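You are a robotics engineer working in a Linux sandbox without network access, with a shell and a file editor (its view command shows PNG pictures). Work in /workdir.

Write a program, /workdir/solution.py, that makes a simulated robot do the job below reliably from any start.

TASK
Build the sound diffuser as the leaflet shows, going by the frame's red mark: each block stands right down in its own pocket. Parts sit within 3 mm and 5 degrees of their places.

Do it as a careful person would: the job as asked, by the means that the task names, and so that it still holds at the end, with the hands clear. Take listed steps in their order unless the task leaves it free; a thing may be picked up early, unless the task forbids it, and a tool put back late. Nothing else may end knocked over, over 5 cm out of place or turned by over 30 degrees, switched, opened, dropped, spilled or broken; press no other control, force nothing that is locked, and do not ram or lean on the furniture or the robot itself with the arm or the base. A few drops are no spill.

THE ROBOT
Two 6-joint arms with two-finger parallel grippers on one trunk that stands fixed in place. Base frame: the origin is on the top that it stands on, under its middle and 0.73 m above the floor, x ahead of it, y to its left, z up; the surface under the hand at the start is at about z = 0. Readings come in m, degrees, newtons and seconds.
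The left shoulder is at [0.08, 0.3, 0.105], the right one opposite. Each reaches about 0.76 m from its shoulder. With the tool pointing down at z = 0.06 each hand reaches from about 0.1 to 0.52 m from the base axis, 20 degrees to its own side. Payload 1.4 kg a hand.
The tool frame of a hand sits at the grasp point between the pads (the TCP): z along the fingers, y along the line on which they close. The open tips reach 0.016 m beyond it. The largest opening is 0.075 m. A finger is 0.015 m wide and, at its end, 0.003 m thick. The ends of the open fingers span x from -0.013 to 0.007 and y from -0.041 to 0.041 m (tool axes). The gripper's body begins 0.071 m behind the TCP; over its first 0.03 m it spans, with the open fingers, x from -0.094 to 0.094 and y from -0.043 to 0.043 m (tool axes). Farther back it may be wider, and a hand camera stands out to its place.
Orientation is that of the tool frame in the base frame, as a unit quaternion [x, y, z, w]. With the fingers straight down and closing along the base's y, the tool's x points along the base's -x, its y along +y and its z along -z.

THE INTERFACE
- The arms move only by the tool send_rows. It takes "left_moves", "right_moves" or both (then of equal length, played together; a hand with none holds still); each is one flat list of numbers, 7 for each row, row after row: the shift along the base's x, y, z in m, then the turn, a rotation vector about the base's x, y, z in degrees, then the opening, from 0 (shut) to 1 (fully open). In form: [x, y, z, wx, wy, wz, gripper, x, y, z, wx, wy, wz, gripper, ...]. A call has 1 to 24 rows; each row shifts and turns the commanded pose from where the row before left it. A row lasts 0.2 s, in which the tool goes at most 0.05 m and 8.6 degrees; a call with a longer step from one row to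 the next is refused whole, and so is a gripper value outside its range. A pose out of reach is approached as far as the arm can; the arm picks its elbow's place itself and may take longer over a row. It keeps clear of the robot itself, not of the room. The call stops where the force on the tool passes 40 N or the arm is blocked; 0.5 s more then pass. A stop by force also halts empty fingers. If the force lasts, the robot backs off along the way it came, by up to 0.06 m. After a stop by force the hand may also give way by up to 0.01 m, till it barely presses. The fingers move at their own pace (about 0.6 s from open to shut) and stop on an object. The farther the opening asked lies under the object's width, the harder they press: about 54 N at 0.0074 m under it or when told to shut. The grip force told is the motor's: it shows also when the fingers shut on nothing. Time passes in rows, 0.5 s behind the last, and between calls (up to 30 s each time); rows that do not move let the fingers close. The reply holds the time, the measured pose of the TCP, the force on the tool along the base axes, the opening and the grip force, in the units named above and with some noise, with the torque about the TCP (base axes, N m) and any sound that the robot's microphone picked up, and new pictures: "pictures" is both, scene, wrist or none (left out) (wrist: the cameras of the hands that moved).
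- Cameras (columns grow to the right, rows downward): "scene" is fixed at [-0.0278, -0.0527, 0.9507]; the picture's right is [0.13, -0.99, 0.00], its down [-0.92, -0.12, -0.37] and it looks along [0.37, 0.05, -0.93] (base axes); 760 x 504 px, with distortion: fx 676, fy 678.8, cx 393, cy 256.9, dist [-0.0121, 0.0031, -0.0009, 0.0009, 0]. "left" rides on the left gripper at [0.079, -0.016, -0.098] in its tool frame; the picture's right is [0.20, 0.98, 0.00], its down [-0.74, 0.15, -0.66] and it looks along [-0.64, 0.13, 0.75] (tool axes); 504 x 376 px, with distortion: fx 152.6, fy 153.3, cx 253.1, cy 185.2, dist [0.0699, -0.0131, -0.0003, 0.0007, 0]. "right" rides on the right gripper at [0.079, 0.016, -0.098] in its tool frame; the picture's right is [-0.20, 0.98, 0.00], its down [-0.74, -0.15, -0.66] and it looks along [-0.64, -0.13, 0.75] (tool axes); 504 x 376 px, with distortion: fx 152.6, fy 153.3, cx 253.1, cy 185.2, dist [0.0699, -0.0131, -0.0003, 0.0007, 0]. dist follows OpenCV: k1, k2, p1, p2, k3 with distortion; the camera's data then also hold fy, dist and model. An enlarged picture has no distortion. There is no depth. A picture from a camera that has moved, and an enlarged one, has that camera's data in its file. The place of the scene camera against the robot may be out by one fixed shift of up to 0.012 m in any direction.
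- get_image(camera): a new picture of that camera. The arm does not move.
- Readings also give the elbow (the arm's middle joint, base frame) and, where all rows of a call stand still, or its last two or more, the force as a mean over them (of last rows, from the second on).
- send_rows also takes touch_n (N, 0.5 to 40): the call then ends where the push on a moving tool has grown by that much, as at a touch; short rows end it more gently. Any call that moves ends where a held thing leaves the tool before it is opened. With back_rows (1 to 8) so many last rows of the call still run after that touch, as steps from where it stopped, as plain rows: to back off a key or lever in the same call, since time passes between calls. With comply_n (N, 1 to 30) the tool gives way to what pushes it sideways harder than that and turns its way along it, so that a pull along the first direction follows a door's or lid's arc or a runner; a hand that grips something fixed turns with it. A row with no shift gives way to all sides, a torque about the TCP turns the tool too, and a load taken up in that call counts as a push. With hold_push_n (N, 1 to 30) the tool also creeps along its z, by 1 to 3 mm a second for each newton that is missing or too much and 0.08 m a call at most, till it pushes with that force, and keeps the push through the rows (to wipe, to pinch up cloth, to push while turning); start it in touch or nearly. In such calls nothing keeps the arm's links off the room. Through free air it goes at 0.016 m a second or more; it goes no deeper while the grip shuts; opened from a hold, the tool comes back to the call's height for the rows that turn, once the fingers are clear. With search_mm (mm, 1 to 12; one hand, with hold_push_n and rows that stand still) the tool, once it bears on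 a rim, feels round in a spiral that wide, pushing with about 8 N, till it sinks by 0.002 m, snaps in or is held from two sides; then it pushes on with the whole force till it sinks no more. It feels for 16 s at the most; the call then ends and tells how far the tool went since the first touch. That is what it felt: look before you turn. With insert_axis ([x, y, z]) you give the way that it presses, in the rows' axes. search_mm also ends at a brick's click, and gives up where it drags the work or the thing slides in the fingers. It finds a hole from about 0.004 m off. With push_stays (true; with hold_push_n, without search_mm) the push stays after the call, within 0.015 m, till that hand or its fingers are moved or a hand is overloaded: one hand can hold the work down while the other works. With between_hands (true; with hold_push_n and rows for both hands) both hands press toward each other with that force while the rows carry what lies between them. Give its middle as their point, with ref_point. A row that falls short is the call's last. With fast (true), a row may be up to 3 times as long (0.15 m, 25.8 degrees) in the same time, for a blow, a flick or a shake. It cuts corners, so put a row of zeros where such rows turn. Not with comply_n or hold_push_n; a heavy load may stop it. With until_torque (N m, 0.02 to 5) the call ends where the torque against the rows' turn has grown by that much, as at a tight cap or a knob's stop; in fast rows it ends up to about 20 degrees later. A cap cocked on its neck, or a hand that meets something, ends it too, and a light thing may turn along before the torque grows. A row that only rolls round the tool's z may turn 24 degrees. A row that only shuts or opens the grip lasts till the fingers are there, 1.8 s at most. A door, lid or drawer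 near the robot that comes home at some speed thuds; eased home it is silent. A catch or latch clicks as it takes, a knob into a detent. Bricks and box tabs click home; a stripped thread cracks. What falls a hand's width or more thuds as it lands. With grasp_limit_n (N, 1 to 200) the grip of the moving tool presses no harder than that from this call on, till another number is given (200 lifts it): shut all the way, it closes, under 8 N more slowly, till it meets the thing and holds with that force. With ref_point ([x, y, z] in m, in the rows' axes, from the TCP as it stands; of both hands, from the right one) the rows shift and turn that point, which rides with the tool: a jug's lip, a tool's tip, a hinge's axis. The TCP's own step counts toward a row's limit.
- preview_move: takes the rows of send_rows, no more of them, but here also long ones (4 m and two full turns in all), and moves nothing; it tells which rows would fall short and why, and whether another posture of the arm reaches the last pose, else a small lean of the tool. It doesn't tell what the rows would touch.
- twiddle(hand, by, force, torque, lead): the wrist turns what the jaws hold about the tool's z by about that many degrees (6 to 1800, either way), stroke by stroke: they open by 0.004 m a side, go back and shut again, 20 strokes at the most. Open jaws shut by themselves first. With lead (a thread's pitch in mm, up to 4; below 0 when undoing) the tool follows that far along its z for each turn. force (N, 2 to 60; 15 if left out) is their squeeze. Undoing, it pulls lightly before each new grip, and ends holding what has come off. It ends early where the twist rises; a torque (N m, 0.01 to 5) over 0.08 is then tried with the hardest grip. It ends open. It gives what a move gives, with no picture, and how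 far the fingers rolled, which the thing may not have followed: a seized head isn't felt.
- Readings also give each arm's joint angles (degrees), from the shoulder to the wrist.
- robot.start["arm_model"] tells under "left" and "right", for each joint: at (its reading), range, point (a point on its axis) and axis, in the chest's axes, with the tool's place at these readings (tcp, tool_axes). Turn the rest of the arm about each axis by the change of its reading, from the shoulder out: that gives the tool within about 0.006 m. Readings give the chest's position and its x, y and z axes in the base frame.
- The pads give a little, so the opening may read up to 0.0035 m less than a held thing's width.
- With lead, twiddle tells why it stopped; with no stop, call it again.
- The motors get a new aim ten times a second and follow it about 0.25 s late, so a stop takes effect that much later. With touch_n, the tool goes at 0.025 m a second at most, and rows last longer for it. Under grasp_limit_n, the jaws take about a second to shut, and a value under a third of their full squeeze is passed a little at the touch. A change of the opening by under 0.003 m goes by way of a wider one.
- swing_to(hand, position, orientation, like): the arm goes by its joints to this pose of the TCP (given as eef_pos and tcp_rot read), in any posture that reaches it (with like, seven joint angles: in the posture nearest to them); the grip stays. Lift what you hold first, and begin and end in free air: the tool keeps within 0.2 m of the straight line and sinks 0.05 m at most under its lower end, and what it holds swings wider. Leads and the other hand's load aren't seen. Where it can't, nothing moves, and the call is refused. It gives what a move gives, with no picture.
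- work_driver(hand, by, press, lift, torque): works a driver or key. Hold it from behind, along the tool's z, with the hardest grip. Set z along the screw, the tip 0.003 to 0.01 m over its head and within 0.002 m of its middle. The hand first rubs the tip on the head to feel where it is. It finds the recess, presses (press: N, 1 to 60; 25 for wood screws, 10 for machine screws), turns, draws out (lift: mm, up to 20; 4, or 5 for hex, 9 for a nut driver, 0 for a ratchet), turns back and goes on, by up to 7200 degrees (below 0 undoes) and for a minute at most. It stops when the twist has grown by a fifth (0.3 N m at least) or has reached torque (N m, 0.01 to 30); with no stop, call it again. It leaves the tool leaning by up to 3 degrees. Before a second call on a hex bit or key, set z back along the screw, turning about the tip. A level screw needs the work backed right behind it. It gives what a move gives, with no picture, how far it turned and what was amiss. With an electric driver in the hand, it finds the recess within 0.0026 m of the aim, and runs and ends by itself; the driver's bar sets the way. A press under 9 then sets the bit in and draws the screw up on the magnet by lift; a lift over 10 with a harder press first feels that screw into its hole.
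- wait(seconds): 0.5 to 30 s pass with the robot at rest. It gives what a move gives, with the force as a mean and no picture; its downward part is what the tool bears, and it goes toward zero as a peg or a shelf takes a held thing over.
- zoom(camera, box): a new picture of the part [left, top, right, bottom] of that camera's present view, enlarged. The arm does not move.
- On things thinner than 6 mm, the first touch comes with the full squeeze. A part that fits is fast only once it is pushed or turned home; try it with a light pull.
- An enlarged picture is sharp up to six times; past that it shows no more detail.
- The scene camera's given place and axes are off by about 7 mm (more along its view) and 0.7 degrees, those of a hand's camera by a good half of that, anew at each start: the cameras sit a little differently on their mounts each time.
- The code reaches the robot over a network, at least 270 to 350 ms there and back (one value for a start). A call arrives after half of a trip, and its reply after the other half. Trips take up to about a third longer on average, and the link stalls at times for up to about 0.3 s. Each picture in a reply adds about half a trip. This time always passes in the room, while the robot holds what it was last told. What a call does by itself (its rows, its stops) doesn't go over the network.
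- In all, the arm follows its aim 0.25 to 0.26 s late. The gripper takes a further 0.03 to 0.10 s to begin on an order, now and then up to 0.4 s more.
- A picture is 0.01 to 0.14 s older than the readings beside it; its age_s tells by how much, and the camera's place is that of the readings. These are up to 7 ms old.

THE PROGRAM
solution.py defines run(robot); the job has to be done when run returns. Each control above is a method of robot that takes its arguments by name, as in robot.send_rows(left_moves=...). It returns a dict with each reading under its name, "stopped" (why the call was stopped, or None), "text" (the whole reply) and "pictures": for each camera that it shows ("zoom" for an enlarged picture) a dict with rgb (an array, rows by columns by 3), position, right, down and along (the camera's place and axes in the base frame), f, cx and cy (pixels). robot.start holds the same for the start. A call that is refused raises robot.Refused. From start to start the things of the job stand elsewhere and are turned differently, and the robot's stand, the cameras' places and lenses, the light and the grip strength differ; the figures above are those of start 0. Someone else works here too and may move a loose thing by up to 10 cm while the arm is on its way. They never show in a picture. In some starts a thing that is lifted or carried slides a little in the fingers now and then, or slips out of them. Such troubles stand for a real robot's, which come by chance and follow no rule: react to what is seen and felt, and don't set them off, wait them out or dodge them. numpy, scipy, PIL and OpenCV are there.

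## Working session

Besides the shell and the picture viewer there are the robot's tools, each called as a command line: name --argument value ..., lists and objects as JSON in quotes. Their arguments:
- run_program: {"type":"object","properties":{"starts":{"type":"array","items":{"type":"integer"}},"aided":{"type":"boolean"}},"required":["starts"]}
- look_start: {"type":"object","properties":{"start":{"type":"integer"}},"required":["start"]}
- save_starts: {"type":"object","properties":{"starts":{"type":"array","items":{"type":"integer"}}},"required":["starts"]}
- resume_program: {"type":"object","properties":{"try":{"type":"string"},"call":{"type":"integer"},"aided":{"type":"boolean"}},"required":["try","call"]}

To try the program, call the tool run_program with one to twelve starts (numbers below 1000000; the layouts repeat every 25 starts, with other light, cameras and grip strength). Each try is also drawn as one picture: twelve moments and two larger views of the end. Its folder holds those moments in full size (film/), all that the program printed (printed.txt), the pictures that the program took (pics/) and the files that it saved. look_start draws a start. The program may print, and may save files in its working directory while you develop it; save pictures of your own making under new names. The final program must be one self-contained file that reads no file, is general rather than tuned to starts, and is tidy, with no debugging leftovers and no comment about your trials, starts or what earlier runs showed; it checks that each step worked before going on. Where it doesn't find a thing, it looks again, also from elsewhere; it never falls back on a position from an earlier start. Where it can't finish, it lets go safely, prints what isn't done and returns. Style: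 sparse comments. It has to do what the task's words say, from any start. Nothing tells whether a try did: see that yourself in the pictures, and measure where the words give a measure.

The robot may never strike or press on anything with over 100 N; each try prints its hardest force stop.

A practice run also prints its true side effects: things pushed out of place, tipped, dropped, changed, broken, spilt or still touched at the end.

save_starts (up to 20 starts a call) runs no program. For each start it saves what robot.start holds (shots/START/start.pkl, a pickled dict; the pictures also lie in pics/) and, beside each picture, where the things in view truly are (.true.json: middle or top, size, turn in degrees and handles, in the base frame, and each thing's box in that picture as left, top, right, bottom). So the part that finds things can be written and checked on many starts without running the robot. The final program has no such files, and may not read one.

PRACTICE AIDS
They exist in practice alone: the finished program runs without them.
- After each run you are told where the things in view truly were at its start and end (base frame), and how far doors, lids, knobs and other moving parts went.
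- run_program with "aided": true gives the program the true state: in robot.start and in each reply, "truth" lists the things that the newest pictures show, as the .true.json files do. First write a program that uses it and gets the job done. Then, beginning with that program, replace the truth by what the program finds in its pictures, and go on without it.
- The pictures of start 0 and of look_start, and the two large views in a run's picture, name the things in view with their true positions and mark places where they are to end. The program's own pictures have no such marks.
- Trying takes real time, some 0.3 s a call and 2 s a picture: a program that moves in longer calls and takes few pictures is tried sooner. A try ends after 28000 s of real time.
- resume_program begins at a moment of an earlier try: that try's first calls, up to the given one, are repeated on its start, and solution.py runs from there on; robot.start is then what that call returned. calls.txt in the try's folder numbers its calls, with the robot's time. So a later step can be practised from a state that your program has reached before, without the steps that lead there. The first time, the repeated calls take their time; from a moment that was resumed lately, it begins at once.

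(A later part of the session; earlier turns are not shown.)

```bash
cd /workdir && wc -l src/*.py && cat src/job.py
```

```text
    93 src/debug.py
   143 src/find.py
   584 src/job.py
   151 src/kin.py
   152 src/model.py
   125 src/move.py
    37 src/p4.py
    23 src/p5.py
    23 src/p6.py
    27 src/p7.py
   353 src/plan.py
   279 src/see.py
   226 src/world.py
  2216 total


# ---------------------------------------------------------------- keeping track of things

UNSEEN_LEAFLETS = (pose(turns(Y, LEAFLET_LEAN), [0.39, 0, 0]), np.array([[0, -1, 0], [0.3, 1, 0.31]]))
UNSEEN_THINGS = (HERE, np.array([[0.12, -1, -1], [1, 1, 0.17]]))
UNSEEN_BLOCKS = (HERE, np.array([[-1, -1, -1], [1, 1, 0.11]]))
OVER_FRAME = np.array([[-OUTER, -OUTER, 0], [OUTER, OUTER, 0.16]])
# How far a thing may have shifted unnoticed: on the table, in the fingers, in its pocket.
NUDGED, SLID, UNSEATED = spread([0, 0, 4], [5, 5, 0]), spread([1, 5, 1], [3, 0.5, 3]), spread(3, [2, 2, 5])


def around(point, radius, height=0.1):
    return point * [1, 1, 0] + np.r_[radius * AXES[:2], -radius * AXES[:2], height * AXES[2:]]


class Lookout:
    """Moves the hands about and finds the frame, the leaflets and the blocks."""

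    def __init__(self, robot):
        self.world = World(robot.start)
        self.arms = Arms(robot, self.world)
        self.first = [self.arms.wrap(robot.start["pictures"][h], h) for h in HANDS]
        self.world.zones = [UNSEEN_LEAFLETS, UNSEEN_THINGS]
        self.eyes, self.spots, self.bare = [], None, None

    def planner(self, hand):
        w, block = self.world, self.world.load(hand)
        return Planner(w, hand, max(self.arms.grip[hand], self.arms.gap(hand)), block and (block.kind, w.local(block)))

    def travel(self, planner, q, above=0.0):
        """Goes to the angles q, or to that far above them."""
        hand = planner.hand
        for _ in range(3):
            legs = planner.route(self.arms.q(hand), q, above)
            if legs is None:
                raise Trouble("no clear way")
            if self.arms.follow(hand, legs, 0.03 if self.world.load(hand) else 0.04):
                return
        raise Trouble("the arm falls short")

    def rise(self, hand, height):
        self.arms.follow(hand, [self.planner(hand).column(self.arms.q(hand), height)[0]], 0.015)

    def aloft(self, hand):
        """A planner that also keeps clear of blocks whose places are not known."""
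        w, planner = self.world, self.planner(hand)
        planner.doubtful = [UNSEEN_BLOCKS] + [(w.pose(w.frame), OVER_FRAME)] * w.frame.known
        return planner

    def park(self, hand):
        if not self.world.parked(hand):
            self.travel(self.aloft(hand), PARK[hand])

    def use(self, hand):
        self.park(OTHER[hand])

    def view(self, hand, target, radius=0.17):
        """A picture of a patch of the table, from a place not used lately."""
        self.use(hand)
        planner = self.aloft(hand)
        for q, _ in zip(planner.viewpoints(target * [1, 1, 0], radius, self.eyes[-8:]), range(6)):
            try:
                self.travel(planner, q)
            except Trouble:
                continue
            pic = self.arms.look(hand, around(target, radius + 0.03))
            self.eyes.append(pic.T[:3, 3])
            return pic
        raise Trouble("no place to look from")

    def viewer(self, point):
        w = self.world
        hands = list(filter(w.load, HANDS)) or list(filter(w.calibrated, HANDS)) or HANDS
        return min(hands, key=lambda h: np.linalg.norm(w.foot(h) - point) + 0.08 * w.parked(h))

    def sight_frame(self, pic):
        w = self.world
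        seen = w.sight(pic, w.frame, [NUDGED], SEEN if w.calibrated(pic.camera) else 0.65)
        w.sightings[pic.camera] += bool(seen)
        return seen

    def find_frame(self, *hints):
        """Returns the picture in which it is found."""
        w = self.world
        hints = [*hints, *(T[:3, 3] for T in frame_guesses(self.arms.scene())[:2])]
        for hint in hints + [np.array([0.3, y, 0]) for y in (0, -0.3, 0.3, -0.15, 0.15, 0)]:
            pic = self.view(self.viewer(hint), hint)
            for T in frame_guesses(pic, 0.08):
                before = w.x.copy(), w.P.copy(), w.frame.T
                w.set(w.frame, T, spread([0.1, 0.1, 8], [30, 30, 0.3]))
                if w.sight(pic, w.frame, least=0.68):
                    w.sightings[pic.camera] += 1
                    return pic
                w.x, w.P, w.frame.T = before
        raise Trouble("the frame is not found")

    def raise_hands(self):
        w, arms = self.world, self.arms
        for hand, pic in zip(HANDS, self.first):
            w.sight(pic, w.fingers[hand], least=0.5)
            planner = self.planner(hand)
            up = planner.climb(arms.q(hand), 0.08)
            arms.follow(hand, [up, planner.line(up[-1], PARK[hand])])

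    def sight_leaflets(self, pictures):
        w = self.world
        pictures = pictures + [pic for pic in self.first if w.calibrated(pic.camera)]
        self.realign(pictures)
        w.leaflets = [T for score, T in find_leaflets(pictures, w.pose(w.frame)[:3, 3]) if score > 0.2]

    def survey(self):
        w = self.world
        pictures = [self.find_frame()]
        middle = w.pose(w.frame)[:3, 3]
        hands = [h for h in HANDS if abs(w.foot(h)[1] - middle[1]) < 0.55]
        patches = [np.array([x, middle[1] + y, 0]) for x, y in
                   ((0.18, 0.22), (0.42, 0.22), (0.45, 0), (0.42, -0.22), (0.18, -0.22), (0.12, 0))]
        for hand in sorted(hands, key=w.parked):
            for _ in range(5):
                if not w.calibrated(hand):
                    pictures.append(self.view(hand, middle))
                    self.sight_frame(pictures[-1])
            for patch in patches:
                if hand == min(hands, key=lambda h: np.linalg.norm(w.foot(h) - patch)):
                    pictures.append(self.view(hand, patch))
                    self.sight_frame(pictures[-1])
        self.sight_leaflets(pictures)
        for T in w.leaflets:
            corner = min(apply(T, LEAFLET * [0, 1, 0]), key=lambda p: np.linalg.norm(p - middle))
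            pictures.append(self.view(self.viewer(corner), corner, 0.12))
            self.sight_frame(pictures[-1])
        self.sight_leaflets(pictures)
        w.zones = [(HERE, np.array([[0.12, middle[1] + 0.43, -1], [1, 2, 0.19]])),
                   (HERE, np.array([[0.12, -2, -1], [1, middle[1] - 0.45, 0.19]]))]
        self.spots = grid([0.03, middle[1] - 0.38, 0], [0.6, middle[1] + 0.39, 1e-3], 0.02)
        self.search(pictures)
        self.realign(pictures)
        solids, self.bare = w.solids(), 0
        for pic in pictures:
            like, in_view = pic.colour_at(self.spots, TABLE)
            self.bare += (like - 0.25) * (in_view & pic.unhidden(self.spots, solids))

    def realign(self, pictures):
        for hand in HANDS:
            self.world.new_posture(hand)
        for pic in pictures:
            pic.T = self.world.camera(pic)

    def find_blocks(self, pictures, near, looks):
        """Fits the missing blocks: standing ones first, then, near a point, fallen ones.
        Returns the places of faint fits that have not yet had that many looks."""
        w, found, faint = self.world, [], []
        self.realign(pictures)
        F, flat = w.pose(w.frame), spread([0.1, 0.1, 3], [5, 5, 0.3])
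        for kind in (TEAL, ORANGE, BROWN, CREAM):
            missing = [b for b in w.blocks if b.kind == kind and not b.known]
            if not missing:
                continue
            solids = w.solids()
            fits = [(*fit, flat) for fit in table_fits(pictures, kind, False, F[1, 3], solids)]
            if near is not None:
                fits += [(*fit, flat / 3) for fit in pocket_fits(pictures, kind, F, solids)]
                if sum(score > 0.75 and w.rests(kind, T) for score, T, _ in fits) < len(missing):
                    fits += [(*fit, flat) for fit in table_fits(pictures, kind, True, F[1, 3], solids)]
                    fits += [(score - 0.06, T, spread(3, 4)) for score, T in loose_fits(pictures, kind, near, solids)]
            for score, T, sigma in sorted(fits, key=lambda fit: -fit[0]):
                if missing and score > 0.52 and w.rests(kind, T):
                    block = missing.pop()
                    if score < 0.68 and sum(pic.judge(kind, T, solids)[1] > 0.5 for pic in pictures) < looks:
                        faint.append(T[:3, 3])
                    else:
                        found.append(block)
                        w.set(block, T, sigma)
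        for pic in pictures if found else []:
            w.new_posture(pic.camera)
            for block in found:
                w.sight(pic, block, [NUDGED], 0.6)
        for block in found:
            w.count_in(block)
        self.realign(pictures)
        return faint

    def search(self, pictures, near=None, views=8):
        """Looks at what has been seen least, or near a point, till all blocks are found."""
        w, spots = self.world, self.spots + [0, 0, 0.02]
        close = np.linalg.norm(spots[:, None] - spots, axis=2) < 0.09
        for k in range(views + 1):
            faint = self.find_blocks(pictures, near, 4 * (k < views)) if len(pictures) > 1 else []
            if k == views or all(b.known for b in w.blocks):
                return
            solids = w.solids()
            chance = np.all([box_distance(spots, T, boxes[0]) > 0 for boxes, T in solids], 0) + 0.05
            for pic in pictures:
                chance = chance * (1 - 0.6 * pic.colour_at(spots, TABLE)[1] * pic.unhidden(spots, solids))
            if near is not None:
                chance = (chance + 0.02) * (0.03 + np.exp(-(np.linalg.norm(spots - near * [1, 1, 0], axis=1) / 0.1) ** 2))
            spot = faint[0] if faint else spots[(close @ chance).argmax()]
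            pictures.append(self.view(self.viewer(spot), spot, 0.13))
            self.check(pictures[-1])

    def check(self, pic, *first):
        """Sights what the picture should show and forgets the loose blocks that are not there.
        Tells whether the frame, or what stands in it, is seen in its place."""
        w = self.world
        seen = {block: w.sight(pic, block, [UNSEATED, 3 * UNSEATED] if block.pocket else [NUDGED]) for block in first}
        seen[w.frame] = self.sight_frame(pic)
        for block in w.blocks:
            if block.known and block not in seen and block.parent not in HANDS:
                seen[block] = w.sight(pic, block, [] if block.pocket else [NUDGED])
        seated = [seen.get(block) for block in w.blocks if block.pocket]
        confirmed = seen[w.frame] or seated.count(True) > 1 + 2 * seated.count(False)
        for block in w.blocks:
            if seen.get(block) is False:
                block.misses += bool(confirmed)
                if block in first or not block.pocket or block.misses > 1:
                    w.forget(block)
            elif seen.get(block):
                block.misses = 0
                if block in first and block.pocket:
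                    w.set(block, w.pose(block), spread(3, 4))
                w.count_in(block)
        return confirmed


# ---------------------------------------------------------------- the job

SQUEEZE, PATIENCE, STEPS = 0.03, 16, 90
# Heights of a block's foot over the pocket's floor: just above the rim, and deep enough to let go.
HOVER, INSIDE = 0.019, 0.0075


class Job(Lookout):

    def pockets(self, kind):
        return [(pocket_pose(*pocket), 0, pocket) for pocket in self.world.vacant(kind)]

    def table_map(self, without):
        """For each spot of the table, the room round it and how well it suits as a place to put a block."""
        w, spots = self.world, self.spots
        room = np.min([box_distance(spots + [0, 0, 0.02], w.pose(t), FINE[t.kind].bounds)
                       for t in w.things() if t not in without], 0)
        room = np.min([room, KDTree(spots[self.bare < -0.1]).query(spots)[0] + 0.01,
                       *(box_distance(spots + [0, 0, 0.02], T, LEAFLET) - 0.04 for T in w.leaflets)], 0)
        reach = np.min([np.abs(np.linalg.norm(spots - w.foot(h), axis=1) - 0.3) for h in HANDS if w.calibrated(h)], 0)
        return room, 1 + 20 * np.minimum(room, 0.08) - 3 * reach - 2 * np.linalg.norm(spots - w.pose(w.frame)[:3, 3], axis=1)

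    def slides(self, block, without=()):
        """Goals on bare table within a short slide of the block."""
        T, (room, merit) = self.world.pose(block), self.table_map([block, *without])
        distance = np.linalg.norm(self.spots - T[:3, 3] * [1, 1, 0], axis=1)
        merit = (2 + merit - 10 * distance) * (room > 0.025) * (distance > 0.045) * (distance < 0.135)
        return [(inv(self.world.pose(self.world.frame)) @ pose(T[:3, :3], S[:3, 3] + [0, 0, T[Z, 3]]), 0.1 * k, None)
                for k, S in enumerate(peaks(pose(None, self.spots), merit, 0, 16, 0.025))]

    def clearings(self, block, lying=False, avoid=None, away=0):
        """Goals on bare table with room round them, where an arm works at ease."""
        w, spots = self.world, self.spots
        F, (room, merit) = w.pose(w.frame), self.table_map([block])
        merit *= room > (LENGTHS[block.kind] / 2 + 0.025 if lying else 0.042)
        if avoid is not None:
            merit *= KDTree(avoid * [1, 1, 0]).query(spots)[0] > away
            merit *= np.linalg.norm(spots - w.pose(block)[:3, 3] * [1, 1, 0], axis=1) > 0.06
        goals = []
        for k, T in enumerate(peaks(pose(None, spots), merit, 0, 8, 0.05)):
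            if lying:
                foot = min((w.foot(h) for h in HANDS if w.calibrated(h)), key=lambda p: np.linalg.norm(p - T[:3, 3]))
                heading = math.atan2(T[1, 3] - foot[1], T[0, 3] - foot[0])
                turned = [pose(turns(Z, heading + a) @ LYING, [0, 0, SIDE / 2]) for a in (0, math.pi)]
            else:
                turned = [pose(turns(Z, a * RAD), [0, 0, LENGTHS[block.kind] / 2]) for a in (0, 30, 60)]
            goals += [(inv(F) @ T @ S, 0.3 * k, None) for S in turned]
        return goals

    def choose(self):
        """The next move: what has fallen on the frame first, then the leaflet's order."""
        w = self.world
        loose = [b for b in w.blocks if b.known and not b.pocket and b.failures < PATIENCE]
        strays = list(filter(self.on_frame, loose))
        for blocks in [[b] for b in strays] + [[b for b in loose if b.kind == kind] for kind in range(4) if self.due(kind)]:
            move = blocks and (self.way_home(blocks) or self.detour(blocks))
            if move:
                return move
        return None

    def on_frame(self, block):
        w = self.world
        return np.abs(apply(inv(w.pose(w.frame)), w.pose(block)[:3, 3])[:2]).max() < OUTER + 0.01

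    def due(self, kind):
        return all(b.pocket for b in self.world.blocks if b.kind < kind)

    def way_home(self, blocks, without=()):
        """A move that takes one of the blocks into a pocket."""
        kind = blocks[0].kind
        return self.due(kind) and best_move(self.arms, blocks, self.pockets(kind), holds(kind), without)

    def way_out(self, block, without=()):
        """A move that takes the block to a better place on the table."""
        kind, T = block.kind, self.world.pose(block)
        move = best_move(self.arms, [block], self.clearings(block), holds(kind) + steep_holds(kind), without)
        if not move and abs(T[2, 2]) < 0.9:
            move = best_move(self.arms, [block], self.clearings(block, True), side_holds(kind), without)
        if not move and self.world.level(block) and not self.on_frame(block):
            move = best_slide(self.arms, block, self.slides(block, without), without)
        return move

    def make_room(self, block, way):
        """A move that takes away one of the loose blocks that bar the block's way."""
        w = self.world
        others = [b for b in w.blocks if b.known and not b.pocket and b is not block]
        move = others and way(others)
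        if not move:
            return None
        for other in sorted(others, key=lambda b: -apart(w.pose(b), w.pose(block))[0]):
            fewer = [b for b in others if b is not other]
            easier = fewer and way(fewer)
            if easier:
                others, move = fewer, easier
        hand, start, end = move
        tools = start.tool(w), end.pose(w) @ start.hold, end.tool(w)
        swept = np.vstack([apply(T, hand_points(hand, OPEN_GAP)[:, :3]) for T in tools])
        moves = (best_move(self.arms, [b], self.clearings(b, False, swept, away), holds(b.kind) + steep_holds(b.kind))
                 for away in (0.11, 0.07, 0.04) for b in others)
        return next(filter(None, moves), None)

    def detour(self, blocks):
        """A move on the table that makes way for a move into a pocket."""
        for block in sorted(blocks, key=lambda b: b.failures):
            move = block.failures > 1 and self.make_room(block, lambda others: self.way_home([block], others))
            move = move or self.way_out(block) or self.make_room(block, lambda others: self.way_out(block, others))
            if move:
                block.failures += 1
                return move
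        return None

    def above(self, hand, T, rise):
        """The pose of the tool that far up the climb from T."""
        q = self.world.angles(hand, T, 0)
        if q is None:
            raise Trouble("out of reach")
        return self.world.tool_at(hand, self.planner(hand).climb(q, rise)[-1])

    def approach(self, hand, stop):
        """Brings the fingers down to a block, with two looks at it on the way."""
        w, arms, block = self.world, self.arms, stop.anchor
        planned = stop.pose(w)

        def look(radius):
            known = len(w.things())
            self.check(arms.look(hand, around(planned[:3, 3], radius, 2 * planned[2, 3])), block)
            if len(w.things()) < known or block.pocket or apart(stop.pose(w), planned)[0] > 0.012:
                raise Trouble("a block is not where it was")
            return block.score > SEEN

        self.use(hand)
        arms.grip[hand] = stop.gap
        self.travel(self.planner(hand), stop.q, APPROACH)
        seen = look(0.13)
        arms.steer(hand, self.above(hand, stop.tool(w), 0.03))
        if not look(0.06) and not seen and block.failures % 4 != 3:
            w.forget(block)
            raise Trouble("the block is not made out")
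        for rise in (0.01, 0):
            if arms.steer(hand, self.above(hand, stop.tool(w), rise), touch_n=12) and (rise or stop.gap):
                self.rise(hand, 0.04)
                w.forget(block)
                raise Trouble("the fingers do not get down to the block")

    def slide(self, hand, start, end):
        """Draws a block that cannot be gripped squarely where it is over the table, by a pinch or a light press."""
        w, arms, block = self.world, self.arms, start.anchor
        arms.set_gap(hand, start.gap)
        self.approach(hand, start)
        before, planned, shift = w.tool(hand), w.pose(block), (end.pose(w) - start.pose(w))[:3, 3] * [1, 1, 0]
        if start.gap:
            arms.set_gap(hand, SQUEEZE)
            arms.steer(hand, shifted(w.tool(hand), shift + [0, 0, 0.003]), 0.006)
            arms.set_gap(hand, OPEN_GAP)
        else:
            press = dict(hold_push_n=4, insert_axis=[0, 0, -1])
            arms.send(hand, [w.reading[hand]] * 25, **press)
            rows = thin([w.reading[hand], w.motor_pose(hand, shifted(w.tool(hand), shift))], 0.006)
            for k in range(0, len(rows) - 1, 6):
                if before[Z, 3] - w.tool(hand)[Z, 3] > 0.015 or arms.send(hand, rows[k:k + 7], **press):
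                    break
        for _ in range(5):
            if w.tool(hand)[Z, 3] < before[Z, 3] + 0.035:
                w.set(block, shifted(planned, (w.tool(hand) - before)[:3, 3] * [1, 1, 0]), NUDGED)
                self.rise(hand, 0.03)
        w.forget(block)

    def pick(self, hand, stop):
        w, arms, block = self.world, self.arms, stop.anchor
        self.approach(hand, stop)
        arms.set_gap(hand, SQUEEZE)
        if not 0.036 < arms.gap(hand) < 0.045:
            w.forget(block)
            raise Trouble("the grip has failed")
        held, ideal = inv(w.tool(hand)) @ stop.pose(w), inv(stop.hold)
        tip = rotvec(held[:3, :3] @ ideal[:3, :3].T) * [0, 1, 0]
        w.set(block, pose(rot(tip) @ ideal[:3, :3], held[:3, 3] * [1, 0, 1]), spread([1, 2, 1], [2, 0.7, 2]), hand)

    def sight_load(self, hand, stop):
        """One picture of the held block and its goal."""
        w, block = self.world, self.world.load(hand)
        pic = self.arms.look(hand, np.r_[w.corners(block), around(stop.pose(w)[:3, 3], 0.08, 0)])
        if w.sight(pic, block, [SLID, 3 * SLID]) is False:
            raise Trouble("the block is not seen in the hand")
        stop.hold = inv(w.local(block))
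        if not self.check(pic) and stop.pocket:
            self.find_frame(w.pose(w.frame)[:3, 3])
            raise Trouble("the frame was not where it had been")

    def foot(self, hand, stop):
        """Where the held block's lower end is from its goal."""
        w, block = self.world, self.world.load(hand)
        goal = apply(stop.pose(w), CORNERS * FINE[block.kind].bounds[1])
        return (w.corners(block) - goal)[np.argsort(goal[:, 2])[:4]].mean(0)

    def lower(self, hand, stop, height):
        """Brings the held block down to that height over its goal, in steps that also correct its place."""
        rises = np.arange(height + 0.01, self.foot(hand, stop)[Z] + 0.003, 0.025)[::-1]
        for rise in [*rises, height]:
            if self.arms.steer(hand, self.above(hand, stop.tool(self.world, height), rise - height), touch_n=12):
                break

    def insert(self, hand, stop):
        w, arms, aim = self.world, self.arms, np.array([0, 0, HOVER])
        self.lower(hand, stop, HOVER + 0.003)
        self.sight_load(hand, stop)
        for _ in range(8):
            for _ in range(4):
                arms.steer(hand, shifted(stop.tool(w), aim), touch_n=12)
                before = self.foot(hand, stop)
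                if np.abs((before - aim) / [0.0007, 0.0007, 0.003]).max() < 1:
                    break
            w.loosen(w.frame, spread([0, 0, 0.2], [0.7, 0.7, 0]))
            arms.steer(hand, shifted(stop.tool(w, -0.001), aim * [1, 1, 0]), touch_n=8)
            if INSIDE < self.foot(hand, stop)[Z] < 0.0115:
                arms.steer(hand, stop.tool(w, -0.001), touch_n=12)
            self.sight_load(hand, stop)
            after = self.foot(hand, stop)
            if after[Z] < INSIDE:
                return
            if after[Z] > HOVER + 0.006:
                break
            # It stands on the rim: the next try allows for the way the arm drifts on its way down.
            aim[:2] = np.clip((aim + before - after)[:2] / 2, -0.002, 0.002)
            arms.steer(hand, shifted(w.tool(hand), [0, 0, HOVER + 0.003 - after[Z]]))
        raise Trouble("the block does not go in")

    def set_down(self, hand, stop):
        self.lower(hand, stop, 0.008)
        for _ in range(3):
            touched = self.arms.steer(hand, stop.tool(self.world, -0.004), touch_n=7)
            if not touched or self.foot(hand, stop)[Z] < 0.004:
                return
        raise Trouble("the block does not reach the table")

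    def place(self, hand, stop):
        w, arms, block = self.world, self.arms, self.world.load(hand)
        stop.hold = planned = inv(w.local(block))
        planner, q = self.planner(hand), w.angles(hand, stop.gate(w), 0)
        if q is None:
            raise Trouble("the goal is out of reach")
        self.travel(planner, q, RUNG * max(2, np.argmax(planner.column(q)[1] > 0.01)))
        self.sight_load(hand, stop)
        shift, turn = apart(stop.hold, planned)
        if shift > 0.005 or turn > 4 * RAD:
            print(f"{NAMES[block.kind]} block: it has slid in the fingers")
            return
        (self.insert if stop.pocket else self.set_down)(hand, stop)
        arms.set_gap(hand, RELEASE_GAP)
        if stop.pocket:
            w.set(block, stop.seat, IN_POCKET, w.frame, stop.pocket)
        else:
            w.set(block, stop.pose(w), spread([0.1, 0.1, 3], [3, 3, 0.3]))
        self.rise(hand, 0.05)
        self.check(arms.look(hand, around(stop.pose(w)[:3, 3], 0.1)), block)
        if not block.known or block.pocket != stop.pocket:
            raise Trouble("the block is not where it was put")

    def new_goal(self, hand):
        """Where the block in the hand can go as it is now held."""
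        w, block = self.world, self.world.load(hand)
        grips = [(inv(w.local(block)), 0)]
        due = self.due(block.kind) and block.failures % 4 != 3 and block.failures < PATIENCE
        for goals in [self.pockets(block.kind)] * due + [self.clearings(block), self.clearings(block, True)]:
            stops = places(w, hand, goals, grips)
            for stop in sorted(stops, key=lambda stop: stop.cost + 2 * np.abs(stop.q - self.arms.q(hand)).max()):
                if way_in(self.arms, hand, block, stop):
                    return stop
        return None

    def let_go(self, hand):
        """Lowers the block onto whatever is under it."""
        w, block = self.world, self.world.load(hand)
        try:
            self.arms.steer(hand, shifted(w.tool(hand), [0, 0, -w.corners(block)[:, Z].min()]), touch_n=4)
        finally:
            self.arms.set_gap(hand, OPEN_GAP)
            w.forget(block)
        self.rise(hand, 0.08)

    def carry_out(self, hand, start, end):
        """Makes a move, or goes on with the block that the hand holds."""
        w, arms = self.world, self.arms
        block = start.anchor if start else w.load(hand)
        try:
            if start and start.hold is not end.hold:
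                return self.slide(hand, start, end)
            if start:
                self.pick(hand, start)
            self.place(hand, end)
        except Trouble as trouble:
            print(f"{NAMES[block.kind]} block: {trouble}")
            block.failures += 1
            w.mishaps[hand].append((end if w.load(hand) or not start else start).q)
            if w.load(hand) and arms.gap(hand) < 0.036:
                w.forget(block)
            if not w.load(hand):
                arms.set_gap(hand, start.gap if start else OPEN_GAP)
                self.rise(hand, min(0.06, 0.19 - w.tool(hand)[Z, 3]))

    def inspect(self):
        """Looks the finished diffuser over. True if every block still stands in its pocket."""
        w = self.world
        for _ in range(3):
            middle = w.pose(w.frame)[:3, 3]
            self.check(self.view(self.viewer(middle), middle, 0.12))
        return all(b.pocket for b in w.blocks)

    def step(self):
        """Does the next thing. False when there is none left."""
        w = self.world
        hand = next(filter(w.load, HANDS), None)
        lost = [b for b in w.blocks if not b.known and b.failures < PATIENCE]
        if hand:
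            end = w.load(hand).failures < PATIENCE + 3 and self.new_goal(hand)
            if end:
                self.carry_out(hand, None, end)
            else:
                self.let_go(hand)
        elif lost:
            lost[0].failures += 2
            self.search([], lost[0].T[:3, 3] if lost[0].T is not HERE else None)
        elif all(b.pocket for b in w.blocks):
            return not self.inspect()
        else:
            move = self.choose()
            if move is None:
                return False
            self.carry_out(*move)
        return True

    def attempt(self, action, *args):
        """False only where the action says that it has nothing more to do."""
        try:
            return action(*args) is not False
        except Trouble as trouble:
            print(trouble)
            return True

    def work(self):
        w = self.world
        self.attempt(self.raise_hands)
        for _ in range(3):
            if self.bare is None:
                self.attempt(self.survey)
        for left in range(STEPS * (self.bare is not None), 0, -1):
            if left == 5:
                for block in w.blocks:
                    block.failures = PATIENCE
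            if not self.attempt(self.step):
                break
        for hand in HANDS * 2:
            self.attempt(self.park, hand)
        missing = [NAMES[b.kind] for b in w.blocks if not b.pocket]
        print("Not in their pockets: " + ", ".join(missing) if missing else "All sixteen blocks stand in their pockets.")


def run(robot):
    Job(robot).work()
```

```bash
cd /workdir && cat src/plan.py
```

```text
# ---------------------------------------------------------------- planning

TRAVEL, RUNG = 0.02, 0.01
MAST = [(pose(turns(Y, -22 * RAD), [0.012, 0, 0.07]), np.array([[-0.02, -0.02, 0], [0.02, 0.02, 0.5]])),
        (HERE, np.array([[-0.2, -0.06, 0.5], [0.05, 0.06, 1]]))]
ARM_FOOT = np.array([[-0.036, -0.036, 0], [0.036, 0.036, 0.07]])
# The controller keeps about OWN_ROOM round these cores of the mast's foot, the arm's base and the upper arm.
MAST_FOOT = np.array([[-0.011, -0.011, 0], [0.011, 0.011, 0.045]])
SHOULDER = np.array([[-0.02, -0.01, 0], [0, 0.01, 0.07]])
UPPER_ARM = np.array([[0, -0.005, -0.008], [0, 0.005, 0.26]])
OWN_ROOM = 0.045


class Planner:
    """Collision checks and paths for one arm, with the things as they are now known."""

    def __init__(self, world, hand, gap, load=None, without=()):
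        self.world, self.hand, self.kin = world, hand, world.kin[hand]
        self.points, self.pivot = hand_points(hand, gap), np.zeros((1, 3))
        self.camera_end = len(self.points)
        if load is not None:
            self.pivot = apply(load[1], CORNERS * FINE[load[0]].bounds[1])
            pts = apply(load[1], block_points(load[0]))
            self.points = np.r_[self.points, np.c_[pts, np.zeros(len(pts))]]
        self.doubtful = []
        self.boxes = world.zones + MAST + [(T, LEAFLET) for T in world.leaflets]
        self.boxes += [(pose(None, world.foot(h)), ARM_FOOT) for h in HANDS]
        self.boxes += [(world.pose(t), FINE[t.kind].bounds) for t in world.things()
                       if t not in without and t.parent not in HANDS]
        other = OTHER[hand]
        q = world.kin[other].inverse(world.reading[other]) if world.parked(other) else PARK[other]
        skin = hand_points(other, OPENING)
        skin = apply(world.tool_at(other, q), np.r_[skin[::9], skin[-5:]][:, :3])
        self.other = np.r_[arm_balls(world.kin[other], q[None])[0], np.c_[skin, np.full(len(skin), 0.04)]]

    def own_room(self, qs):
        tools, swing = self.kin.forward(qs), turns(Z, qs[:, 0])
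        pts = self.points[:, :3] @ tools[:, :3, :3].transpose(0, 2, 1) + tools[:, None, :3, 3]
        low = box_distance((pts - self.world.foot(self.hand)) @ swing, np.eye(4), SHOULDER)
        high = box_distance((pts - self.kin.links(qs)[:, :1]) @ (swing @ turns(Y, qs[:, 1])), np.eye(4), UPPER_ARM)
        return (np.min([low, high, box_distance(pts, HERE, MAST_FOOT)], 0) - self.points[:, 3]).min(1) - OWN_ROOM

    def clearance(self, qs):
        """The least distance from anything, for each set of angles."""
        qs, points = np.array(qs), self.points
        tools = self.world.tool_at(self.hand, qs)
        pts = points[:, :3] @ tools[:, :3, :3].transpose(0, 2, 1) + tools[:, None, :3, 3]
        balls = arm_balls(self.kin, qs)
        few = np.r_[0:len(points):5, self.camera_end - 5:self.camera_end]
        least = np.minimum(self.own_room(qs) + 0.01, (pts[..., 2] - points[:, 3]).min(1))
        pts = np.concatenate([pts, balls[:, 3:, :3]], 1)
        radius = np.r_[points[:, 3], balls[0, 3:, 3]]
        few = np.r_[few, len(points):len(radius)]
        for T, box in self.boxes:
            near = np.flatnonzero((box_distance(pts[:, few], T, box) - radius[few]).min(1) < 0.07)
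            if len(near):
                least[near] = np.minimum(least[near], (box_distance(pts[near], T, box) - radius).min(1))
        for T, box in self.doubtful:
            room = (box_distance(pts, T, box) - radius).min(1)
            least = np.minimum(least, np.maximum(room, 0.009 + 0.03 * room))
        other = np.linalg.norm(pts[:, few, None] - self.other[:, :3], axis=3) - self.other[:, 3]
        return np.minimum(least, (other.min(2) - radius[few]).min(1) - 0.01)

    def climb(self, q, rise):
        """Straight up, the fingers swinging outward where the wrist needs it."""
        path, T = [q], self.world.tool_at(self.hand, q)
        for _ in range(round(rise / RUNG)):
            T = shifted(T, [0, 0, RUNG])
            axis = np.array([math.sin(path[-1][0]), -math.cos(path[-1][0]), 0])
            ends = apply(T, self.pivot)
            about = ends[np.argsort(ends[:, 2])[:4]].mean(0)
            for swing in np.arange(0, 6, 0.5) * RAD:
                S = nudged(T, np.r_[swing * axis, 0, 0, 0], about)
                q = self.world.angles(self.hand, S, min(3 * RAD, self.kin.room(path[0])))
                if q is not None:
                    break
            if q is None:
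                break
            path.append(q)
            T = S
        return path

    def line(self, a, b):
        n = int(np.abs((b - a) * [0.5, 0.5, 0.45, 0.3, 0.25, 0.15]).sum() / 0.015) + 1
        return [a + (b - a) * k / n for k in range(n + 1)]

    def column(self, q, rise=0.2):
        """The part of the climb from q that is no tighter than q itself, and the clearance along it."""
        path = self.climb(q, rise)
        room = self.clearance(path)
        tight = np.flatnonzero(room < min(room[0] - 0.001, 0.002))
        n = tight[0] if len(tight) else len(path)
        return path[:n], room[:n]

    def route(self, a, b, above=0.0, tries=100):
        """Three legs from a to b, or to that far above it: up, across and down. None if there is no way."""
        height = [self.world.tool_at(self.hand, q)[2, 3] for q in (a, b)]
        columns = [self.column(q, max(height) + 0.16 - z) for q, z in zip((a, b), height)]
        (up, up_room), (down, down_room) = columns
        exits, last = [], min(round(above / RUNG), len(down) - 1)
        for room, low in ((up_room, 0), (down_room, last)):
            clear = low + np.flatnonzero(room[low:] >= min(TRAVEL, room[low:].max()))
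            exits.append(np.union1d(clear[::3], clear[-1:]))
        pairs = sorted(((i, j) for i in exits[0] for j in exits[1]),
                       key=lambda p: p[0] + p[1] + 0.5 * abs((height[0] - height[1]) / RUNG + p[0] - p[1]))

        def clear(path, i, j):
            need = min(TRAVEL - 0.004, max(up_room[i], 0) - 0.0005, max(down_room[j], 0.008) - 0.001)
            return self.clearance(path[1::4] or path).min() >= need and self.clearance(path).min() >= need

        for i, j in pairs:
            across = self.line(up[i], down[j])
            if clear(across, i, j):
                return [up[:i + 1], across, down[last:j + 1][::-1]]
        for _ in range(tries):
            i, j = pairs[RANDOM.integers(len(pairs))]
            via = (up[i] + down[j]) / 2 + RANDOM.normal(size=6) * [0.2, 0.3, 0.3, 0.3, 0.25, 0.5]
            via[1] -= 0.25
            if self.kin.room(via) > 2 * RAD and self.clearance([via])[0] >= TRAVEL:
                across = self.line(up[i], via) + self.line(via, down[j])[1:]
                if clear(across, i, j):
                    return [up[:i + 1], across, down[last:j + 1][::-1]]
        return None

    def viewpoints(self, target, radius, earlier):
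        """Angles from which the hand's camera has a good view of a patch of the table, the best first."""
        qs = RANDOM.uniform(np.array([-125, -45, 45, 30, -50, -112]) * RAD,
                            np.array([125, 45, 145, 84, 50, 112]) * RAD, (20000, 6))
        tools = self.world.tool_at(self.hand, qs)
        cameras = tools @ self.world.mounted(self.hand)
        ray = target - cameras[:, :3, 3]
        c = (ray[:, None] + radius * np.r_[AXES[:2], -AXES[:2], 0.3 * AXES[2:]]) @ cameras[:, :3, :3]
        shown = (np.abs(c[..., 0]) < 1.5 * c[..., 2]) & (c[..., 1] > -1.1 * c[..., 2]) & (c[..., 1] < 0.15 * c[..., 2])
        distance = np.linalg.norm(ray, axis=1)
        fresh = np.min([np.linalg.norm(cameras[:, :3, 3] - p, axis=1) for p in earlier] + [0 * distance + 0.15], 0)
        merit = 3 * shown.mean(1) - ray[:, 2] / distance - distance + 3 * fresh - 2 * (tools[:, 2, 3] < 0.14)
        for batch in np.argsort(-merit)[:3000].reshape(-1, 50):
            yield from qs[batch[self.clearance(qs[batch]) >= TRAVEL]]


def arm_balls(kin, qs):
    """Spheres along the upper arm (the first five), the forearm and the wrist."""
    shoulder, elbow, end, wrist = kin.links(qs).transpose(1, 0, 2)[:, :, None]
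    ahead = np.cross(turns(Z, qs[:, :1])[..., 1], end - wrist) / kin.neck
    t = np.linspace(0, 1, 5)[:, None]
    centres = np.concatenate([shoulder + t * (elbow - shoulder), elbow + t[1:] * (end - elbow),
                              wrist, wrist + 0.06 * ahead], 1)
    return np.dstack([centres, np.tile([0.04] * 4 + [0.05] + [0.04] * 6, (len(qs), 1))])


# ---------------------------------------------------------------- choosing a move

WIDE_GAP, OPEN_GAP, RELEASE_GAP, GATE, APPROACH = 0.068, 0.055, 0.049, 0.004, 0.06
# A hook's tip starts this high and this far behind the block, and bears down by SINK as it draws.
HOOK_HEIGHT, LEAD, SINK = 0.023, 0.005, 0.01
PAD = np.array([-0.005, 0, 0.006])
QUARTERS = pose(turns(Z, np.arange(4) * math.pi / 2))
SYMMETRIES = np.r_[QUARTERS, pose(turns(X, math.pi)) @ QUARTERS]


def holds(kind, leans=(10, 0, 20, 30, 38, -10, -20, -30)):
    """Poses of the tool at the top end of a block, in the block's axes, each with its cost."""
    found = []
    for lean in leans:
        R = tool_axes(0, lean * RAD)
        for depth, cost in ((0.019, 0), (0.013, 1)) if kind else ((0.012, 0), (0.009, 1.5)):
            height = LENGTHS[kind] / 2 - depth - (R @ [0, 0, FINGER[0, 0]])[2]
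            found.append((pose(R, [-(R @ PAD)[0], 0, height]), cost + (abs(lean - 10) / 25) ** 2))
    return found


def steep_holds(kind):
    """Holds from a slant, which can stand a lying block up."""
    found = []
    for lean in (46, 52, 58, 64, 70, -40, -46, -52):
        R = tool_axes(0, lean * RAD)
        for side in (0, 0.006, 0.012):
            at = np.array([-math.copysign(side, lean), 0, LENGTHS[kind] / 2 - 0.011])
            found.append((pose(R, at - R @ PAD), 2 + 100 * side))
    return found


def tilted_holds(kind):
    """Pinches from the side, good enough to slide a standing block."""
    found = []
    for tilt, lean, side in grid([-18, -54, -0.012], [19, 64, 0.013], [6, 9, 0.012]):
        R = turns(X, tilt * RAD) @ tool_axes(0, lean * RAD)
        at = np.array([side, 0, LENGTHS[kind] / 2 - 0.004 - SIDE / 2 * abs(tilt) * RAD])
        found.append((pose(R, at - R @ PAD), (tilt / 30) ** 2 + (lean / 90) ** 2 + 20 * abs(side)))
    return found


def side_holds(kind):
    """Holds across a lying block."""
    return [(pose(R, [-0.007, 0, along * LENGTHS[kind]] - R @ PAD), 3 * abs(along) + abs(lean - 100) / 20)
            for lean in (100, 90, 115, 130, 75) for R in [tool_axes(0, lean * RAD)] for along in (0, 0.25, -0.25)]


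def hook_holds(T, kind, way, R):
    """Shut fingers with the axes R, just behind a block at T that is to go that way, in the block's axes.
    They best slant over a low block's upper edge and meet a taller one with their tips."""
    outline = np.hstack([finger_corners(0, side).reshape(-1, 4, 3) for side in (1, -1)])
    pts = np.linspace(outline[:5], outline[1:6], 5).reshape(-1, 3) @ R.transpose(0, 2, 1)
    tips = pts[np.arange(len(R)), pts[..., Z].argmin(1)]
    depth = apply(T, CORNERS * FINE[kind].bounds[1])[:, Z].max() - HOOK_HEIGHT
    ahead = np.where(pts[..., Z] < tips[:, Z:] + depth, pts @ way, -1)
    foremost = ahead > ahead.max(1, keepdims=True) - 0.0015
    touch = (pts * foremost[..., None]).sum(1) / foremost.sum(1)[:, None]
    behind = T[:3, 3] - way * (1 / np.abs(way @ T[:3, :3] / FINE[kind].bounds[1]).max() + LEAD)
    slant = np.arctan2((touch - tips) @ way, depth) - 45 * RAD * (depth < 0.025)
    return zip(inv(T) @ pose(R, np.c_[(behind - touch)[:, :2], HOOK_HEIGHT - tips[:, Z]]), 3 * slant ** 2)


class Stop:
    """One end of a move. The block is at seat in the anchor's axes, the tool at hold in the block's."""

    def __init__(self, anchor, seat, hold, cost, gap, pocket=None):
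        self.anchor, self.seat, self.hold, self.cost, self.gap, self.pocket = anchor, seat, hold, cost, gap, pocket
        self.q = self.open = None

    def pose(self, world):
        return world.pose(self.anchor) @ self.seat

    def tool(self, world, rise=0.0):
        return shifted(self.pose(world) @ self.hold, [0, 0, rise])

    def gate(self, world):
        """Where the tool is when the block's foot is just over the rim of its pocket, or the table."""
        return self.tool(world, GATE + (RIM - FLOOR if self.pocket else 0))


def reachable(planner, stops, least, rise):
    """The stops at which the hand has room and from which it can rise straight, the easiest first."""
    world, kept = planner.world, []
    for stop in stops:
        tool = stop.tool(world)
        stop.q = world.angles(planner.hand, tool, 4 * RAD) if tool[2, 2] < -0.3 else None
        if stop.q is not None and world.angles(planner.hand, shifted(tool, [0, 0, rise])) is not None:
            kept.append(stop)
    rooms = planner.clearance([stop.q for stop in kept]) if kept else []
    for stop, room in zip(kept, rooms):
        stop.cost += max(0, 1 - room / (least + 0.008)) * 3 + max(0, 1 - planner.kin.room(stop.q) / (12 * RAD))
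        stop.cost += 3 * sum(np.abs(stop.q - q).max() < 4 * RAD for q in world.mishaps[planner.hand])
    return sorted((stop for stop, room in zip(kept, rooms) if room >= least), key=lambda stop: stop.cost)


def picks(world, hand, block, grips, without=()):
    stops = []
    for gap in [OPEN_GAP] if world.level(block) else [WIDE_GAP, OPEN_GAP]:
        every = [Stop(block, turn, hold, cost, gap) for turn in SYMMETRIES for hold, cost in grips]
        stops += reachable(Planner(world, hand, gap, None, [block, *without]), every, 0.003, 0.02)
    if stops:
        eyes = np.array([(stop.tool(world, 0.04) @ world.mounted(hand))[:3, 3] for stop in stops])
        hidden = [np.any([hidden_by(boxes, T, corner, eyes) for boxes, T in world.solids([block, world.frame])], 0)
                  for corner in sorted(world.corners(block), key=lambda p: p[Z])[4:]]
        for stop, share in zip(stops, np.mean(hidden, 0)):
            stop.cost += 3 * share
    return stops


def hooks(planner, block, way):
    """A search, ever narrower, for the slants at which a hook has most room."""
    yaw, tilt, lean = grid([0, -40, -52], [360, 41, 53], [15, 20, 13]).T * RAD
    T, R = planner.world.pose(block), turns(Z, yaw) @ turns(X, tilt) @ tool_axes(0, lean)
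    for least, step in ((-0.005, 6), (0.001, 3), (0.004, 2), (0.005, 0)):
        stops = reachable(planner, [Stop(block, HERE, *grip, 0) for grip in hook_holds(T, block.kind, way, R)], least, 0.02)
        if not stops:
            break
        R = np.array([T[:3, :3] @ stop.hold[:3, :3] @ rot(RANDOM.normal(size=3) * step * RAD * (k > 0))
                      for stop in stops[:12] for k in range(14)])
    return stops


def places(world, hand, goals, grips, without=()):
    """A goal is a pose in the frame's axes, a cost, and a pocket or else None for the table."""
    stops = [Stop(world.frame, seat, hold, cost, RELEASE_GAP, pocket)
             for goal, cost, pocket in goals for seat in goal @ QUARTERS for hold, _ in grips]
    return reachable(Planner(world, hand, RELEASE_GAP, None, without), stops, 0.001, 0.03)


def way_in(arms, hand, block, stop, without=()):
    """Whether there is a clear column over the stop, for the open hand and for the block in it."""
    if stop.open is None:
        world, picking, lifted = arms.world, stop.anchor is block, [block, *without]
        q = stop.q if picking else world.angles(hand, stop.gate(world))
        room = Planner(world, hand, SIDE, (block.kind, inv(stop.hold)), lifted).column(q)[1]
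        column, empty = Planner(world, hand, stop.gap, None, without if picking else lifted).column(stop.q)
        stop.open = (room.max() > 0.012 and (picking or room[0] > -0.002)
                     and empty[3:].max(initial=0) > 0.012 and arms.allows(hand, column[:8]))
    return stop.open


def best_move(arms, blocks, goals, grips, without=()):
    """The easiest hand, pick and place that bring one of the blocks to one of the goals, or None."""
    world, pairs = arms.world, []
    for hand in filter(world.calibrated, HANDS):
        starts = [start for block in blocks for start in picks(world, hand, block, grips, without)]
        usable = [grip for grip in grips if any(start.hold is grip[0] for start in starts)]
        ends = places(world, hand, goals, usable, [*without, *(blocks if len(blocks) == 1 else [])])
        ways = {pocket: pocket is not None and sum(end.pocket == pocket for end in ends) for _, _, pocket in goals}
        pairs += [(start.cost + end.cost + start.anchor.failures + 0.01 * ways[end.pocket] + 0.3 * world.parked(hand)
                   + 0.2 * abs(start.q[5] - end.q[5]), hand, start, end)
                  for start in starts for end in ends if end.hold is start.hold]
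    routes = 0
    for _, hand, start, end in sorted(pairs, key=lambda pair: pair[0]):
        block = start.anchor
        if way_in(arms, hand, block, start, without) and way_in(arms, hand, block, end, without):
            carry = Planner(world, hand, SIDE, (block.kind, inv(start.hold)), [block, *without])
            if carry.route(start.q, world.angles(hand, end.gate(world)), tries=20):
                return hand, start, end
            routes += 1
            if routes > 12:
                break
    return None


def stroke(shift, gap):
    """The way of a pinch, or of a hook if the fingers are shut, that shifts a block."""
    return shift + [0, 0, 0.003] if gap else shift * (1 + LEAD / np.linalg.norm(shift)) - [0, 0, SINK]


def best_slide(arms, block, goals, without=()):
    """A hand, a pinch or a hook, and an end that slide the block to where it can be gripped, or None."""
    world, T, gone = arms.world, arms.world.pose(block), [block, *without]
    hands = sorted(filter(world.calibrated, HANDS), key=lambda h: np.linalg.norm(world.foot(h) - T[:3, 3]))
    for gap, hand in itertools.product((OPEN_GAP, 0), hands):
        planner, shifts = Planner(world, hand, gap, None, gone), []
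        for end in places(world, hand, goals, holds(block.kind), gone):
            shift = (end.pose(world) - T)[:3, 3] * [1, 1, 0]
            if len(shifts) > 7 or any(np.allclose(shift, other) for other in shifts):
                continue
            if not gap:
                starts = hooks(planner, block, shift / np.linalg.norm(shift))
            elif not shifts:
                grips = itertools.product(SYMMETRIES, tilted_holds(block.kind))
                starts = reachable(planner, [Stop(block, turn, *grip, gap) for turn, grip in grips], 0.008, 0.02)
            shifts.append(shift)
            for start in starts[:16]:
                tool = start.tool(world)
                path, aims = ([world.angles(hand, shifted(tool, t * step)) for t in np.linspace(0, 1, 12)]
                              for step in (shift, stroke(shift, gap)))
                if any(q is None for q in path + aims):
                    continue
                load = block.kind, inv(tool) @ shifted(T, [0, 0, 0.012])
                room = Planner(world, hand, gap, load, gone).clearance(path)
                column, empty = Planner(world, hand, gap, None, without).column(start.q, APPROACH)
                if (room.min() > min(0.008, room[0] - 0.001) and planner.clearance(aims).min() > 0
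                        and empty[0] > 0 and min(len(column), len(planner.column(path[-1], APPROACH)[0])) > 3
                        and planner.route(arms.q(hand), start.q, APPROACH, 20) and arms.allows(hand, aims[::-2] + column)):
                    return hand, start, end
    return None
```

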